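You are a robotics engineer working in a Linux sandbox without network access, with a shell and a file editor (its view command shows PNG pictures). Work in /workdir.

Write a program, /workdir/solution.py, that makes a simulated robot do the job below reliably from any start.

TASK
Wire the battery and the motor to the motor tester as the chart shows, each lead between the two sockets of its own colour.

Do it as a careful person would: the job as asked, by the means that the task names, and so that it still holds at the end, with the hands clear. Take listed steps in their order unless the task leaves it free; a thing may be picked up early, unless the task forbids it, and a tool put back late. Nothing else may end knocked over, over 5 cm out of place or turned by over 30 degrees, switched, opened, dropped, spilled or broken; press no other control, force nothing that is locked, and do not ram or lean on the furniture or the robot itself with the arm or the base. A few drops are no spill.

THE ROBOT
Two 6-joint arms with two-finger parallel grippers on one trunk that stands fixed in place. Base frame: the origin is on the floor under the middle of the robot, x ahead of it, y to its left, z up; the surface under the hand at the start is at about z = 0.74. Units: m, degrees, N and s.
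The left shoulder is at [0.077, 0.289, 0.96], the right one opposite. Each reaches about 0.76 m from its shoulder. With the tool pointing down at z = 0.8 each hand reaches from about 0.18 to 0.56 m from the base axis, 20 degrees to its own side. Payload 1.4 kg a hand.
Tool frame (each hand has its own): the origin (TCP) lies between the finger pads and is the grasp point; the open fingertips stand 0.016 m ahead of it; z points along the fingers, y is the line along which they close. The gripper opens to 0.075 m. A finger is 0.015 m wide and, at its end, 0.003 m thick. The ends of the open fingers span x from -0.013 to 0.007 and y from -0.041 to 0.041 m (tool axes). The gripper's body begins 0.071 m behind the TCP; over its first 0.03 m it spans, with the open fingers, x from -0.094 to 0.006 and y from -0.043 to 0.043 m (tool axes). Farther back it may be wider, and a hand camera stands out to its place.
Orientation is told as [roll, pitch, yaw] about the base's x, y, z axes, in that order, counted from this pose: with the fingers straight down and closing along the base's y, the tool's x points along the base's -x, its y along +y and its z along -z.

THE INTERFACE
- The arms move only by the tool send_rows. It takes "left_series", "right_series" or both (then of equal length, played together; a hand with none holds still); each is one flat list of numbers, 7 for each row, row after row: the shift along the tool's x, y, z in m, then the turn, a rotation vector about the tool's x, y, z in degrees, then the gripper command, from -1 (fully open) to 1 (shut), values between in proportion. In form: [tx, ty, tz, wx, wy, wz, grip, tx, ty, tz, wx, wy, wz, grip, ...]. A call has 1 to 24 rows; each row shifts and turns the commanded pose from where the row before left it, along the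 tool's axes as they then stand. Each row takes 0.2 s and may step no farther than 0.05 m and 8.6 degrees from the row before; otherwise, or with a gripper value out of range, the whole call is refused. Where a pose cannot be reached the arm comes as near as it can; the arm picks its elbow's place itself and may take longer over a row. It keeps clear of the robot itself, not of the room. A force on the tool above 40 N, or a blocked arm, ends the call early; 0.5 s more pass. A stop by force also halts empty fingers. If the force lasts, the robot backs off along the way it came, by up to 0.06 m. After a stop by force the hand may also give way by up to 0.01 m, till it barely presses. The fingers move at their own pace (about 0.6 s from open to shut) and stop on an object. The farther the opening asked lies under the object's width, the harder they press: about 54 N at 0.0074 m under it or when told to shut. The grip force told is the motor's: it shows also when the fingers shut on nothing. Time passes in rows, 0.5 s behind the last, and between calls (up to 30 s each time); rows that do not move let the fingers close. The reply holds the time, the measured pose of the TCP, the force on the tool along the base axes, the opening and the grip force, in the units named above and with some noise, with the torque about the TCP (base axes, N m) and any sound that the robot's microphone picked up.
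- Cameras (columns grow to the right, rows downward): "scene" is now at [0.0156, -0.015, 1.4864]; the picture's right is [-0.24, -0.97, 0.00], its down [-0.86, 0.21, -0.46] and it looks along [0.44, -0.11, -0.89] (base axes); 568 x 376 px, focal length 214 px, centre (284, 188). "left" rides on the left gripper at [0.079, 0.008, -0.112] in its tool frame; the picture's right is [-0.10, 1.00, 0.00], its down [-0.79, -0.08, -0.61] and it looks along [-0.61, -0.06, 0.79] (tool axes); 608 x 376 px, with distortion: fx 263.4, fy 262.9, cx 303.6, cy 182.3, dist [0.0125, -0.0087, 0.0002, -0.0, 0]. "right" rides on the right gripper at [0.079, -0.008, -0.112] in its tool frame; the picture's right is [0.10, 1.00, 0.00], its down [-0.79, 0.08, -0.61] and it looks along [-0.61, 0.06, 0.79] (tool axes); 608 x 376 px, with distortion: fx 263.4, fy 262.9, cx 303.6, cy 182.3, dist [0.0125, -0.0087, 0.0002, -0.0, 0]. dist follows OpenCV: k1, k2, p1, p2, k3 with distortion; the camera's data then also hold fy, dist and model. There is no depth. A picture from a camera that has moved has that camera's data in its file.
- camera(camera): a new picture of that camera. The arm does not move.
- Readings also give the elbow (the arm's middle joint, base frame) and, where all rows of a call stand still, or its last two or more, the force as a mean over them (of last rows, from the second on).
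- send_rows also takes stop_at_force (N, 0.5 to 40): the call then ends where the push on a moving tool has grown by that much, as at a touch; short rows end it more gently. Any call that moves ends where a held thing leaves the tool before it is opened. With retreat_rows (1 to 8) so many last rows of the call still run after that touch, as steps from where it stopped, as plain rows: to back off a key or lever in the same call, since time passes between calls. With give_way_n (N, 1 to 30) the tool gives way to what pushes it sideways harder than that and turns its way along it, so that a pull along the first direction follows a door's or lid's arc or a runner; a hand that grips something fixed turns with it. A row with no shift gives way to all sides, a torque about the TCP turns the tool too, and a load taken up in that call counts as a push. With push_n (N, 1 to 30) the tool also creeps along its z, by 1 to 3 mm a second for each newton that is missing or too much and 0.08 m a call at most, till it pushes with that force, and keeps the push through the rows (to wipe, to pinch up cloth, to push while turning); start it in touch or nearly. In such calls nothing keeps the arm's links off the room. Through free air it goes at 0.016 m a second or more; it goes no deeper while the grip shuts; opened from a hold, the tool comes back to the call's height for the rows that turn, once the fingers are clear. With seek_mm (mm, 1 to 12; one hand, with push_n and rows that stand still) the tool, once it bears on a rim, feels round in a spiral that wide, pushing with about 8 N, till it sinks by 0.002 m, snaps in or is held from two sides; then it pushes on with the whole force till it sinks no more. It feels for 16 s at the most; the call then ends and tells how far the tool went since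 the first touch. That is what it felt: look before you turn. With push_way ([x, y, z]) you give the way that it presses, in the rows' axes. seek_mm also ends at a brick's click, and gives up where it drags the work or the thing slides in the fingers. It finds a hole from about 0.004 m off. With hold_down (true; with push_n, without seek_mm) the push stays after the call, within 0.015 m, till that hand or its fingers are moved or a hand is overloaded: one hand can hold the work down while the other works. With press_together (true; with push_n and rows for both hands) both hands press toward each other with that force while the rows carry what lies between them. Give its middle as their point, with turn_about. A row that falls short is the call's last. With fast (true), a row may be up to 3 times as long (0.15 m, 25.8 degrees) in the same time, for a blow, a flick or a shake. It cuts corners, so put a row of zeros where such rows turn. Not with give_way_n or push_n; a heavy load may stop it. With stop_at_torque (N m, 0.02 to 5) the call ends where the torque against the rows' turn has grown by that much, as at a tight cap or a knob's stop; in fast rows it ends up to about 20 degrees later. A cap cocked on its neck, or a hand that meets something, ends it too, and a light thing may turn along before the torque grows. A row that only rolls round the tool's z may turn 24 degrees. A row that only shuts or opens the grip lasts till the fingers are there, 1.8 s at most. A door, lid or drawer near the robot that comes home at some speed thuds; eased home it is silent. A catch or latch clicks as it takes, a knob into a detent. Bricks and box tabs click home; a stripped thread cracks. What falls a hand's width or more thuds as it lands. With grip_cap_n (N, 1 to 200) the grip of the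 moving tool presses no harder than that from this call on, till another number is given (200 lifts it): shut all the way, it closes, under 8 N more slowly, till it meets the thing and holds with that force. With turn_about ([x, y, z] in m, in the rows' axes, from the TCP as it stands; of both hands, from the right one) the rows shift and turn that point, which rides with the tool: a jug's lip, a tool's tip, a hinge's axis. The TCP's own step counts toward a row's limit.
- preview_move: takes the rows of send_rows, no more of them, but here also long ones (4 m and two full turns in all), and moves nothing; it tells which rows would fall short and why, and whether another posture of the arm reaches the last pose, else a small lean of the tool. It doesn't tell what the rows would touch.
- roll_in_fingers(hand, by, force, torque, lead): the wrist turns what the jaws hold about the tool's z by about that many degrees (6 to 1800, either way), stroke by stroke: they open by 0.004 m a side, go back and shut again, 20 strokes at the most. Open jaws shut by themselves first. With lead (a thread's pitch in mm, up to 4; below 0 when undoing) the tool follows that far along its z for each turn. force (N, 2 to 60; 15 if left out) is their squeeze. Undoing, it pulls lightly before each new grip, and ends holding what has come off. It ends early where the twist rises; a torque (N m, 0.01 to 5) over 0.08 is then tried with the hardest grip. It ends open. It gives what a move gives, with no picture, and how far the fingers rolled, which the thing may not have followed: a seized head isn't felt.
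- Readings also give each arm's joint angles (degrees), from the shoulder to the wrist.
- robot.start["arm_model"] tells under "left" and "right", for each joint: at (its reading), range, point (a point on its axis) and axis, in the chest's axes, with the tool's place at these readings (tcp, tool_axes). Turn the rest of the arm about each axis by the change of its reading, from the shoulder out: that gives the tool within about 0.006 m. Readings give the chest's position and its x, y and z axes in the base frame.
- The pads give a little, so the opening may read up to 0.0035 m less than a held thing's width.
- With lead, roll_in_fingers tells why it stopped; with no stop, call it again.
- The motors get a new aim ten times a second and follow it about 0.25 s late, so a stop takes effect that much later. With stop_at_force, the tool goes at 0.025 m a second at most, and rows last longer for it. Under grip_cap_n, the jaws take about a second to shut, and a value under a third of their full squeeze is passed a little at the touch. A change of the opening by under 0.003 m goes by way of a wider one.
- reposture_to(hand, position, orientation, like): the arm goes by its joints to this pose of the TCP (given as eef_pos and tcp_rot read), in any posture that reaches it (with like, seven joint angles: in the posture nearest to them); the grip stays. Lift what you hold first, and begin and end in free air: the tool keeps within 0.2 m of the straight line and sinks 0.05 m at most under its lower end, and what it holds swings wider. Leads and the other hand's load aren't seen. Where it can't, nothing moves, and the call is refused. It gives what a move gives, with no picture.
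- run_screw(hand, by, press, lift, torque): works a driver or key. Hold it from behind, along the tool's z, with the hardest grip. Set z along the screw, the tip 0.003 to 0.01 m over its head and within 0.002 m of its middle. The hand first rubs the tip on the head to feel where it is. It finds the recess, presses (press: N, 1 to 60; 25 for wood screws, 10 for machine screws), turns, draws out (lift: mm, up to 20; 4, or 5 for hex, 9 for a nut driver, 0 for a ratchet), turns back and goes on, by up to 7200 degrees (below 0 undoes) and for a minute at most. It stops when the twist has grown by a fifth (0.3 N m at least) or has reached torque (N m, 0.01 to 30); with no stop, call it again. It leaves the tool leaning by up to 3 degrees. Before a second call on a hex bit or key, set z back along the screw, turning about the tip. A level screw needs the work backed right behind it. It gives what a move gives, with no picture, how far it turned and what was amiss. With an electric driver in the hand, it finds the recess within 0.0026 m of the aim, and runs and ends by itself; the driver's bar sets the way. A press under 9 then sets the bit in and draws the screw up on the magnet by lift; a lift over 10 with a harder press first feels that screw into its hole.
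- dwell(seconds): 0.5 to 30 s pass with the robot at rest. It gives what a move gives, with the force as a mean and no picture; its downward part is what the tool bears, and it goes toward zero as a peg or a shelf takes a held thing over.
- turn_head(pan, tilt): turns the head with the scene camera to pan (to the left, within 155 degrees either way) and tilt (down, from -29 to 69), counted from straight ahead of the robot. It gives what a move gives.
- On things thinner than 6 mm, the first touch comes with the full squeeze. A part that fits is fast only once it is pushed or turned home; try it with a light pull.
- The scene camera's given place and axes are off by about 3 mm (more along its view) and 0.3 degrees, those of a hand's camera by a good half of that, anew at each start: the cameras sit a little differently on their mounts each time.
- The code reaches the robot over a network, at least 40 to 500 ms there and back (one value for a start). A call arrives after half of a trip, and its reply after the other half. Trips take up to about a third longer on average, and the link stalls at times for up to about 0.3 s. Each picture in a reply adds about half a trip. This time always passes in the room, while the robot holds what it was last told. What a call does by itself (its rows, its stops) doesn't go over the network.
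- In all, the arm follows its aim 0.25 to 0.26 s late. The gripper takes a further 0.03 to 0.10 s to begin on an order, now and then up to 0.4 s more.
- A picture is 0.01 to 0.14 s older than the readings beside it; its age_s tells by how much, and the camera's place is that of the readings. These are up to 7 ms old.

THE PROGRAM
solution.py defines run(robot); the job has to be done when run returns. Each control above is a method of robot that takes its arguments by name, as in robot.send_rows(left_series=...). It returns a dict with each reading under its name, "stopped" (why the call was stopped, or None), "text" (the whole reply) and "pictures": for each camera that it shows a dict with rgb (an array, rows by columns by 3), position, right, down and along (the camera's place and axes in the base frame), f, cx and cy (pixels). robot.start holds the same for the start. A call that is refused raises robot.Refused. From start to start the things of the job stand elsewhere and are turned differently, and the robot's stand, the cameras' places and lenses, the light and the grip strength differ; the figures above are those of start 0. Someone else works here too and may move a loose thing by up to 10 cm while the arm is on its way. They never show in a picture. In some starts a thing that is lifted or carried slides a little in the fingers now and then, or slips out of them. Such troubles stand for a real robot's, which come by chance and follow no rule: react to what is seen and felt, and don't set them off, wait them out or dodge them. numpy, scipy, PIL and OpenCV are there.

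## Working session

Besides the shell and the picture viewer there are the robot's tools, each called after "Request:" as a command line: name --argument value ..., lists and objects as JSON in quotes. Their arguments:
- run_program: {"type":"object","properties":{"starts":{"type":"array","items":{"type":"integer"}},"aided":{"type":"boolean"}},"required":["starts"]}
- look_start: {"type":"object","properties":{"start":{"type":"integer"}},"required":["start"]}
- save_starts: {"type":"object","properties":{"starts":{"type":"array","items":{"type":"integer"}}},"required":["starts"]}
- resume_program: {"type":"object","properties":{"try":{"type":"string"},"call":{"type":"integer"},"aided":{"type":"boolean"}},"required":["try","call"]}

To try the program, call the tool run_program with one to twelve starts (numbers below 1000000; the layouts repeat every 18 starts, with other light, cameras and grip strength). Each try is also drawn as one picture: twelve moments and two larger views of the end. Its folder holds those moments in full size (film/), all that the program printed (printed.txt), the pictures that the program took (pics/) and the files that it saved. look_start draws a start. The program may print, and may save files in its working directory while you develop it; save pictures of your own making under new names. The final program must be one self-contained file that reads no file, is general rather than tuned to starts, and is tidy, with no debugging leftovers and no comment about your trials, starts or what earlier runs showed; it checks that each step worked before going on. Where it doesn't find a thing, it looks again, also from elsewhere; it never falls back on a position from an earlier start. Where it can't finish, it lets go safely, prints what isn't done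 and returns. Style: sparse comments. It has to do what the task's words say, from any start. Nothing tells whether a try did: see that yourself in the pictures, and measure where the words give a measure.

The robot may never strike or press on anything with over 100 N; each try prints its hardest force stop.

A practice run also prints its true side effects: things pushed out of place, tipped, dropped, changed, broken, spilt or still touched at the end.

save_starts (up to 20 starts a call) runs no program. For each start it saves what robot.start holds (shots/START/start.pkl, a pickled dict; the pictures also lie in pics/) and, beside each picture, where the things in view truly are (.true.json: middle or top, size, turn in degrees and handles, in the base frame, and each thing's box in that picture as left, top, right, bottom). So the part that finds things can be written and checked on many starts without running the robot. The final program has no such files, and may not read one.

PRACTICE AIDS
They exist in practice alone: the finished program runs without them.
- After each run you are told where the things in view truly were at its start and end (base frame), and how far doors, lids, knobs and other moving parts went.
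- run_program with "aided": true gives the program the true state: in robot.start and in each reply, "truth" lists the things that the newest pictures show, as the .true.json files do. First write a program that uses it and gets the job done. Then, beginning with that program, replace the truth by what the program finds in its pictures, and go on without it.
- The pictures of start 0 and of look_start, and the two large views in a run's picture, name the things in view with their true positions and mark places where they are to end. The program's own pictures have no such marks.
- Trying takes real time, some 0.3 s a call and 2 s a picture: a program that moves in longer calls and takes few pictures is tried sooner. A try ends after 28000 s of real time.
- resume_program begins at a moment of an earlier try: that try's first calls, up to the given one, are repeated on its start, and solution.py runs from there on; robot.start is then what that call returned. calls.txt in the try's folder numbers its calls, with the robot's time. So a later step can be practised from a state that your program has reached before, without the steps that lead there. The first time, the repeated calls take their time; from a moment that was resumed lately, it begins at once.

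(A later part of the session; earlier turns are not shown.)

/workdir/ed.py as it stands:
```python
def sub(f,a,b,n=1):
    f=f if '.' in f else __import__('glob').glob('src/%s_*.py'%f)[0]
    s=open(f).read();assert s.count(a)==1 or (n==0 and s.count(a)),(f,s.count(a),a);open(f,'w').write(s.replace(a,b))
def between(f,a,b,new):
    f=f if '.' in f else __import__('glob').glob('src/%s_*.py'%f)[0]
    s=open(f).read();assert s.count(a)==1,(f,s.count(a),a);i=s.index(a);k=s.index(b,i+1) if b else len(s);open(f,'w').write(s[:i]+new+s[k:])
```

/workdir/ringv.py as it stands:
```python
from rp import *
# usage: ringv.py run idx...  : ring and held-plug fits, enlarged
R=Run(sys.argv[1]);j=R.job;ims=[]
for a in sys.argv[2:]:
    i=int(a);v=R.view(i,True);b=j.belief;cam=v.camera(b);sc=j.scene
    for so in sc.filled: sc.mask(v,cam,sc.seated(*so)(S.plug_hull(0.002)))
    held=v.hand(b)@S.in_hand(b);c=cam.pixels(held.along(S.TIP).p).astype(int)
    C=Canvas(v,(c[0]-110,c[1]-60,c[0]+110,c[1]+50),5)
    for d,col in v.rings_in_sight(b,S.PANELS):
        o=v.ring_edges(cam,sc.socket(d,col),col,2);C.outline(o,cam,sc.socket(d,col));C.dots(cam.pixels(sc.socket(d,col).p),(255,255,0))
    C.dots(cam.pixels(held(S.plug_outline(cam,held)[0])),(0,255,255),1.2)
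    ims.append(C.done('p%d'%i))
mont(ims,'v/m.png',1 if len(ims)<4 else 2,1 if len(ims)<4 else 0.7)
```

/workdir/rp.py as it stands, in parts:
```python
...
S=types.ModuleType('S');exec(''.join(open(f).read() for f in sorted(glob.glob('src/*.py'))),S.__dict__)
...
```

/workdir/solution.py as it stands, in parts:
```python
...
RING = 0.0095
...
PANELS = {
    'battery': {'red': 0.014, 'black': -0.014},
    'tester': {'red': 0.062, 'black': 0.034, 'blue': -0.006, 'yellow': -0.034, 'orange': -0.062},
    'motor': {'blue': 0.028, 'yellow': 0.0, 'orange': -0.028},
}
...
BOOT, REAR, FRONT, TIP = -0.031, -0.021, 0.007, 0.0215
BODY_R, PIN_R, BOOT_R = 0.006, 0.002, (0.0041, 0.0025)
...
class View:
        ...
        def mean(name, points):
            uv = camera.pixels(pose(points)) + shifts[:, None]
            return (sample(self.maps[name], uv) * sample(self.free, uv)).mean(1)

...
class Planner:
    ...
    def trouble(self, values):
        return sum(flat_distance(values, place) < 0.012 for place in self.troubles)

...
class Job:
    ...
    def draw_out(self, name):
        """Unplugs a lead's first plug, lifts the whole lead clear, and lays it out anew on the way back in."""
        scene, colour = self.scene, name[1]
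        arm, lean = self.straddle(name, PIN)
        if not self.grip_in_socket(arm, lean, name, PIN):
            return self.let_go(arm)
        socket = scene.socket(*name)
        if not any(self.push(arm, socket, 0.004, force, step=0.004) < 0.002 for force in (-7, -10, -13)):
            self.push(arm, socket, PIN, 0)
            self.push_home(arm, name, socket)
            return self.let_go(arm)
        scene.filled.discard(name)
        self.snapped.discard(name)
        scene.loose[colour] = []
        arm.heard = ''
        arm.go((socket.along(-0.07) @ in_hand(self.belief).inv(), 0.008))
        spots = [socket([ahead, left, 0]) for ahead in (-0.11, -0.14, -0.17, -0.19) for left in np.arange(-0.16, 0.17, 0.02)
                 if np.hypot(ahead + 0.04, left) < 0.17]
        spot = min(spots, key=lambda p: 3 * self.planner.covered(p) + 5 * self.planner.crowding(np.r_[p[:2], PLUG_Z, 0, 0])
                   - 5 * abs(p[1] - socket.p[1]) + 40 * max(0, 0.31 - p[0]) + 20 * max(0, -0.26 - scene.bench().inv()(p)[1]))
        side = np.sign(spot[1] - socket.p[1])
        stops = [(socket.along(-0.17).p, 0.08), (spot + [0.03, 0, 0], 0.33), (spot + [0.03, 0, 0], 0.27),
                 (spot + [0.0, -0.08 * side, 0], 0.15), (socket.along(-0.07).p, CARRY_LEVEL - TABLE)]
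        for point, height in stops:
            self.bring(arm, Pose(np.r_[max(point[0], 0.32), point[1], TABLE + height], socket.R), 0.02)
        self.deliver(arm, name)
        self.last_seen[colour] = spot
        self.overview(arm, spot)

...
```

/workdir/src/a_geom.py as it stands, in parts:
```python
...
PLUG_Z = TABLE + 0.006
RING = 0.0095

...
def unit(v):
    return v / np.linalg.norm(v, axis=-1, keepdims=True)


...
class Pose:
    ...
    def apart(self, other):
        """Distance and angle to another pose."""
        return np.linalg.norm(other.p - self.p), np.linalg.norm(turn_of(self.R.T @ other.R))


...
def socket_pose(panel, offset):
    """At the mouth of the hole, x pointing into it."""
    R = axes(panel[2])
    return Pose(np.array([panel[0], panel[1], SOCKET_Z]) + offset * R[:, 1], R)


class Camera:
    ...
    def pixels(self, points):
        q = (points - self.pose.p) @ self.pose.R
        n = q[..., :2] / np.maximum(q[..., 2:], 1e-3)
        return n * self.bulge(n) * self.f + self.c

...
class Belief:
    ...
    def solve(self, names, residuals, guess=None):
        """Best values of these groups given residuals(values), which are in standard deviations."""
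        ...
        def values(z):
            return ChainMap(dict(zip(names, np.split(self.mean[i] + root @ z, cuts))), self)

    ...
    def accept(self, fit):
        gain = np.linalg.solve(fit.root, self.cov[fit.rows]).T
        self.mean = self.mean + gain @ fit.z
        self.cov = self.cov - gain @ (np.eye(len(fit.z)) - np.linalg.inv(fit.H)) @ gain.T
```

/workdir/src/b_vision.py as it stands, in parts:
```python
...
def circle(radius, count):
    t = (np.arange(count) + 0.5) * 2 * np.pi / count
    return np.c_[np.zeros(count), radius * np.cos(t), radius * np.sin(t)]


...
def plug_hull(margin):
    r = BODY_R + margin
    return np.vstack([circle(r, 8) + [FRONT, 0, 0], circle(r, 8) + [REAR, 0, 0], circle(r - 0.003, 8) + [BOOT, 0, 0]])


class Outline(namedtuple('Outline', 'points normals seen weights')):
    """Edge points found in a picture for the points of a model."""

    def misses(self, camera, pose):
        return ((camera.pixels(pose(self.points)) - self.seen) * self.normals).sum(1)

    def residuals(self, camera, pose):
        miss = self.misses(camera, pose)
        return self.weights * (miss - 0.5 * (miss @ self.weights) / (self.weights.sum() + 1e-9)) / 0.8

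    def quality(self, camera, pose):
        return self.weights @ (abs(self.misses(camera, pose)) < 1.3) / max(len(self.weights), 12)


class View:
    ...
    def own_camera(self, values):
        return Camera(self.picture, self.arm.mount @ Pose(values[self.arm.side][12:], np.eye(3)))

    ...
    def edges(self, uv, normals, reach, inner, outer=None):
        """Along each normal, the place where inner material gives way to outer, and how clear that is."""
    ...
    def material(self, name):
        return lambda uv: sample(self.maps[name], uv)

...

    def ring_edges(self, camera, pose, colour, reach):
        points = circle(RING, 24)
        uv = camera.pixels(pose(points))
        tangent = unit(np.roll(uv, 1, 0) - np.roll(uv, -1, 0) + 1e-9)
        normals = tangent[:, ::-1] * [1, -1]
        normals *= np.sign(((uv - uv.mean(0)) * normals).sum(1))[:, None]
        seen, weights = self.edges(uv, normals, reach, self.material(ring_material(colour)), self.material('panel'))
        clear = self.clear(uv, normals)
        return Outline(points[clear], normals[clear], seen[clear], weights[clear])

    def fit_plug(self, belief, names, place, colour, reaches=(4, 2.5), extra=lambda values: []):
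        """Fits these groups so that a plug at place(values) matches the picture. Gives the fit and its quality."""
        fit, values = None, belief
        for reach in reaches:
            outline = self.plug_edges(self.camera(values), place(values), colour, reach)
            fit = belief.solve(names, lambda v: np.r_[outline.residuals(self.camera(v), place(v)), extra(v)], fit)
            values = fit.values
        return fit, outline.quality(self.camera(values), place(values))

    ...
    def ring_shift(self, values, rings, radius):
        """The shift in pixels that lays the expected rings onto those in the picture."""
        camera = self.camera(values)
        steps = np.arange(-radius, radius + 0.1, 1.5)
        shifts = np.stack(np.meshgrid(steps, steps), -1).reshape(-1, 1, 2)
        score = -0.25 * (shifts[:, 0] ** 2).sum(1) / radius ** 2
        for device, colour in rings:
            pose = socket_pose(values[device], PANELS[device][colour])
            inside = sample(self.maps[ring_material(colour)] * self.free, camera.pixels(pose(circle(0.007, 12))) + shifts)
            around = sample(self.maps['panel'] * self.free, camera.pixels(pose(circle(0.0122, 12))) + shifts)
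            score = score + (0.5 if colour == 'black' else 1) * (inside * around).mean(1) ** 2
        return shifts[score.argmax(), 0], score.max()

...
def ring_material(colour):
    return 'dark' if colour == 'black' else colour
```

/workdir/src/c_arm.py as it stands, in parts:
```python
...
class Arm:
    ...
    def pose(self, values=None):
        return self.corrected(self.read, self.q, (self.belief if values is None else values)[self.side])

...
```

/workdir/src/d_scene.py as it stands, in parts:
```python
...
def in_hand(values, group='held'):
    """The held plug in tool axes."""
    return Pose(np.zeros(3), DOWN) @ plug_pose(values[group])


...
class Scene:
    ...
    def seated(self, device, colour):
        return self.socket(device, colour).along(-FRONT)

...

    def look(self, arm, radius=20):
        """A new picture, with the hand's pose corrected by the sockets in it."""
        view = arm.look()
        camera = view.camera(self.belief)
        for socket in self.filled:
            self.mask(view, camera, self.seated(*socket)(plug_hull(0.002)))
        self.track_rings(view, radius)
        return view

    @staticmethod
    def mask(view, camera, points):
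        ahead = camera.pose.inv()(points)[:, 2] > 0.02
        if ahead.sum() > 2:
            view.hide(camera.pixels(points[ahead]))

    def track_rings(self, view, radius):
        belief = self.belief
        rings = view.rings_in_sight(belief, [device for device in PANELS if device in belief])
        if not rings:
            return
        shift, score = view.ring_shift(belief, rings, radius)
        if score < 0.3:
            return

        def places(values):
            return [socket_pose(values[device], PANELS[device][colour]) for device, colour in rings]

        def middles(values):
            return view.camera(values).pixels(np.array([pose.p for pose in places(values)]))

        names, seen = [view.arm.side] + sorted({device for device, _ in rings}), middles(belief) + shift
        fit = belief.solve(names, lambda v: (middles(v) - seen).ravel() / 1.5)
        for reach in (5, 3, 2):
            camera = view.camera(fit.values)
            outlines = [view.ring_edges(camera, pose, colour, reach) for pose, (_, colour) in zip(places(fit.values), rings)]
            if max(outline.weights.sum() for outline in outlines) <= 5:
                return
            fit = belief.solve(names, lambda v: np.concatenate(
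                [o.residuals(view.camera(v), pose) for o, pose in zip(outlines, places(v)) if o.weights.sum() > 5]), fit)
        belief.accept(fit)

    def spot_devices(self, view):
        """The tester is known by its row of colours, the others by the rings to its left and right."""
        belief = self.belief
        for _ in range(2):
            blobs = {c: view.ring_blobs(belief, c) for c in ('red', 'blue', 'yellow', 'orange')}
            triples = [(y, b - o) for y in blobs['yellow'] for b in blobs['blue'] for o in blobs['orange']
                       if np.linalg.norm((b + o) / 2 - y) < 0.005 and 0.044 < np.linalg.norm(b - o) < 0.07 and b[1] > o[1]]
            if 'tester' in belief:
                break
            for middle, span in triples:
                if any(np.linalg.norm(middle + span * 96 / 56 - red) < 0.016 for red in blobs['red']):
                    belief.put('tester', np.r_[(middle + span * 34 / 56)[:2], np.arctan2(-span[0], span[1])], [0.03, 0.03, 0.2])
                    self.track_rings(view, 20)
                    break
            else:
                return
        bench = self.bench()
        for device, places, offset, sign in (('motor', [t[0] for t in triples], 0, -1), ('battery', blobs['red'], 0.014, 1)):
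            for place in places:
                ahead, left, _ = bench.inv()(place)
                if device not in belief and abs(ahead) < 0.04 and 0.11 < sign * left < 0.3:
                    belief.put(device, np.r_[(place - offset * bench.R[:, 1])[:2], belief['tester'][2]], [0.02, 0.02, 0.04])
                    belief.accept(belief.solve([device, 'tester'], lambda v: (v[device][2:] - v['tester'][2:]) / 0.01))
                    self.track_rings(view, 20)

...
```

View /workdir/v/m.png

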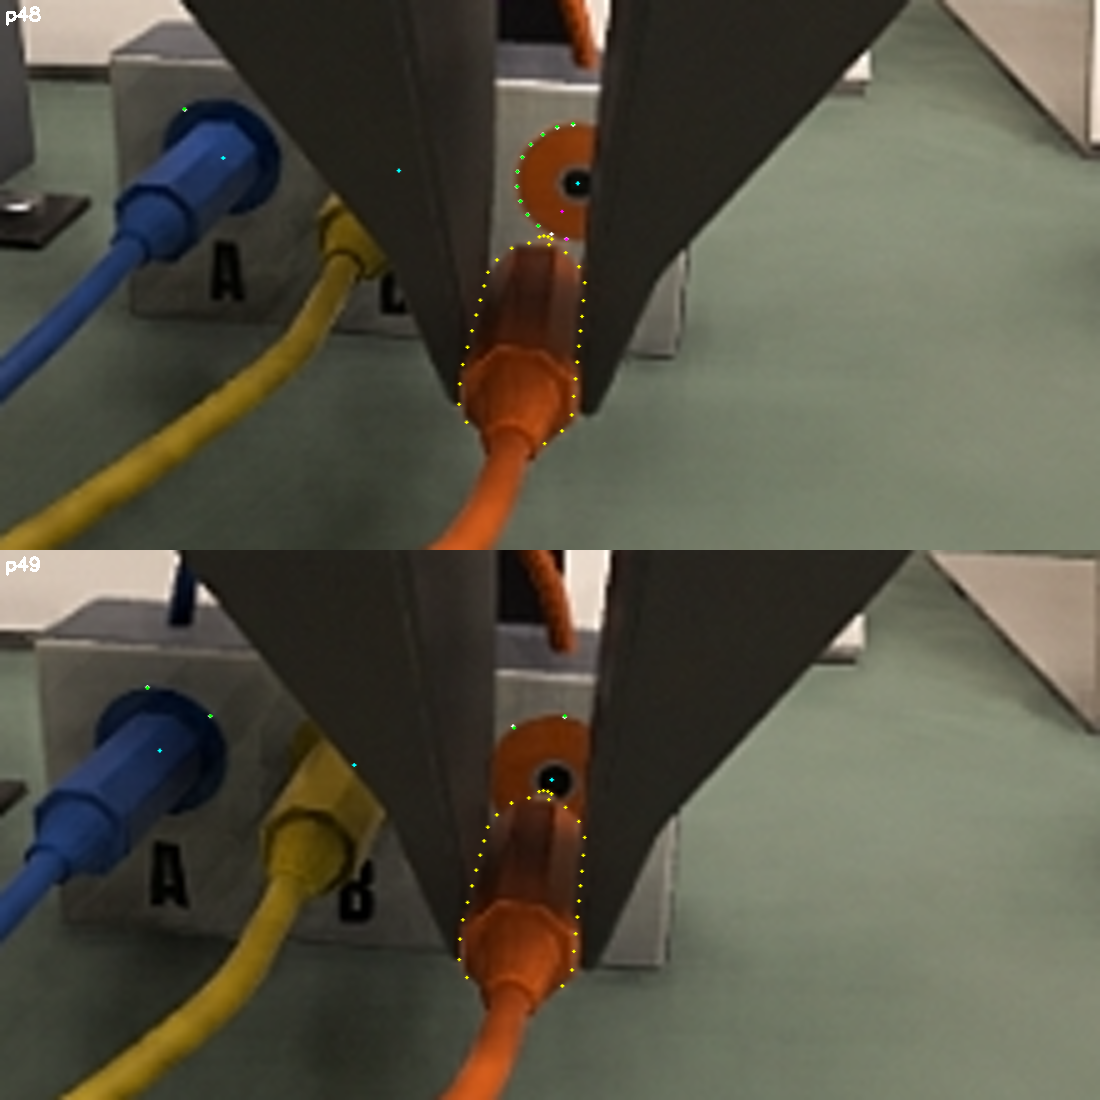

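```bash
cd /workdir; python3 - <<'E'
from ed import *
between('b','    def ring_edges','    def fit_plug','''    def circle_edges(self, camera, pose, points, reach, inner, outer):
        uv = camera.pixels(pose(points))
        tangent = unit(np.roll(uv, 1, 0) - np.roll(uv, -1, 0) + 1e-9)
        normals = tangent[:, ::-1] * [1, -1]
        normals *= np.sign(((uv - uv.mean(0)) * normals).sum(1))[:, None]
        seen, weights = self.edges(uv, normals, reach, inner, outer)
        clear = self.clear(uv, normals)
        return Outline(points[clear], normals[clear], seen[clear], weights[clear])

    def socket_edges(self, camera, pose, colour, reach):
        """The outlines of a socket's ring and, from near by, of its hole."""
        ring = self.material(ring_material(colour))
        found = [self.circle_edges(camera, pose, circle(RING, 24), reach, ring, self.material('panel'))]
        if colour != 'black' and pose.apart(camera.pose)[0] < 0.22:
            found.append(self.circle_edges(camera, pose, circle(HOLE, 10), min(reach, 2.5), lambda uv: 1 - ring(uv), ring))
        return [outline for outline in found if outline.weights.sum() > 2.5]

''')
sub('a','RING = 0.0095','RING, HOLE = 0.0095, 0.0028')
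sub('b','circle(0.007, 12)','circle(0.0076, 12)')
between('d','    def look(self','    @staticmethod','''    def look(self, arm, radius=20):
        """A new picture, with the hand's pose corrected by the sockets in it."""
        view = arm.look()
        self.mask_seated(view, 0.0005)
        free = view.free.copy()
        if arm.grip == 1:
            self.mask(view, view.own_camera(self.belief), in_hand(self.belief)(plug_hull(0.001)))
            self.mask(view, view.own_camera(self.belief), in_hand(self.belief)(pin_hull()))
        self.track_rings(view, radius)
        view.free = free
        self.mask_seated(view, 0.002)
        return view

    def mask_seated(self, view, margin):
        for socket in self.filled:
            self.mask(view, view.camera(self.belief), self.seated(*socket)(plug_hull(margin)))

''')
between('d','        shift, score = view.ring_shift','    def spot_devices','''
        def places(values):
            return [socket_pose(values[device], PANELS[device][colour]) for device, colour in rings]

        def middles(values):
            return view.camera(values).pixels(np.array([pose.p for pose in places(values)]))

        def residuals(values):
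            camera, poses = view.camera(values), places(values)
            return np.concatenate([outline.residuals(camera, poses[k]) for k, outline in outlines])

        shift, score = view.ring_shift(belief, rings, radius)
        names, seen = [view.arm.side] + sorted({device for device, _ in rings}), middles(belief) + shift * (score > 0.25)
        fit = belief.solve(names, lambda v: (middles(v) - seen).ravel() / 1.5)
        for reach in (5, 3, 2):
            outlines = [(k, outline) for k, pose in enumerate(places(fit.values))
                        for outline in view.socket_edges(view.camera(fit.values), pose, rings[k][1], reach)]
            if sum(outline.weights.sum() for _, outline in outlines) < 7:
                return
            fit = belief.solve(names, residuals, fit)
        belief.accept(fit)

''')
sub('b','class Outline(','''def pin_hull():
    return np.vstack([circle(PIN_R + 0.0005, 6) + [x, 0, 0] for x in (FRONT, TIP)])


class Outline(''')
s=open('ringv.py').read()
s=s.replace("""    for so in sc.filled: sc.mask(v,cam,sc.seated(*so)(S.plug_hull(0.002)))
""","""    sc.mask_seated(v,0.0005)
    sc.mask(v,v.own_camera(b),S.in_hand(b)(S.plug_hull(0.001)));sc.mask(v,v.own_camera(b),S.in_hand(b)(S.pin_hull()))
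""").replace("""        o=v.ring_edges(cam,sc.socket(d,col),col,2);C.outline(o,cam,sc.socket(d,col));C.dots""","""        for o in v.socket_edges(cam,sc.socket(d,col),col,2):C.outline(o,cam,sc.socket(d,col))
        C.dots""")
open('ringv.py','w').write(s)
E
python3 ringv.py 013_start1 48 49 26 43
```

```text
(no output)
```

View /workdir/v/m.png

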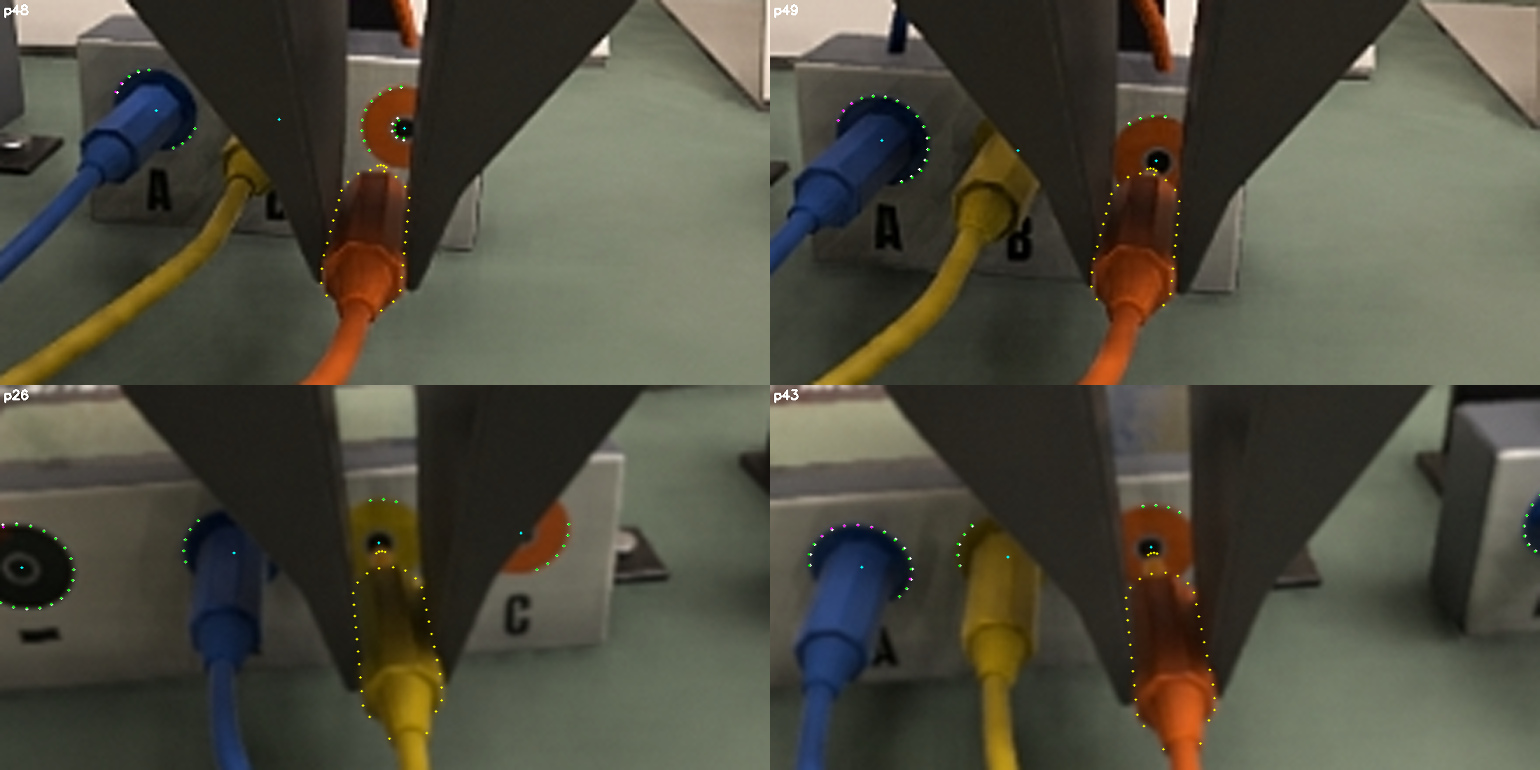

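```bash
cd /workdir; python3 - <<'E'
from ed import *
sub('e','''                   - 5 * abs(p[1] - socket.p[1]) + 40''','''                   + 2 * self.planner.trouble(p) - 5 * abs(p[1] - socket.p[1]) + 40''')
sub('e','''        side = np.sign(spot[1] - socket.p[1])
''','''        self.planner.troubles += [spot + [x, y, 0] for x in (-0.03, 0, 0.03) for y in (-0.02, 0, 0.02)]
        side = np.sign(spot[1] - socket.p[1])
''')
E
cat src/*.py dev.py > solution.py; python3 -m pyflakes solution.py 2>/dev/null | head; python3 -c "import ast;ast.parse(open('solution.py').read())"
```

```text
(no output)
```

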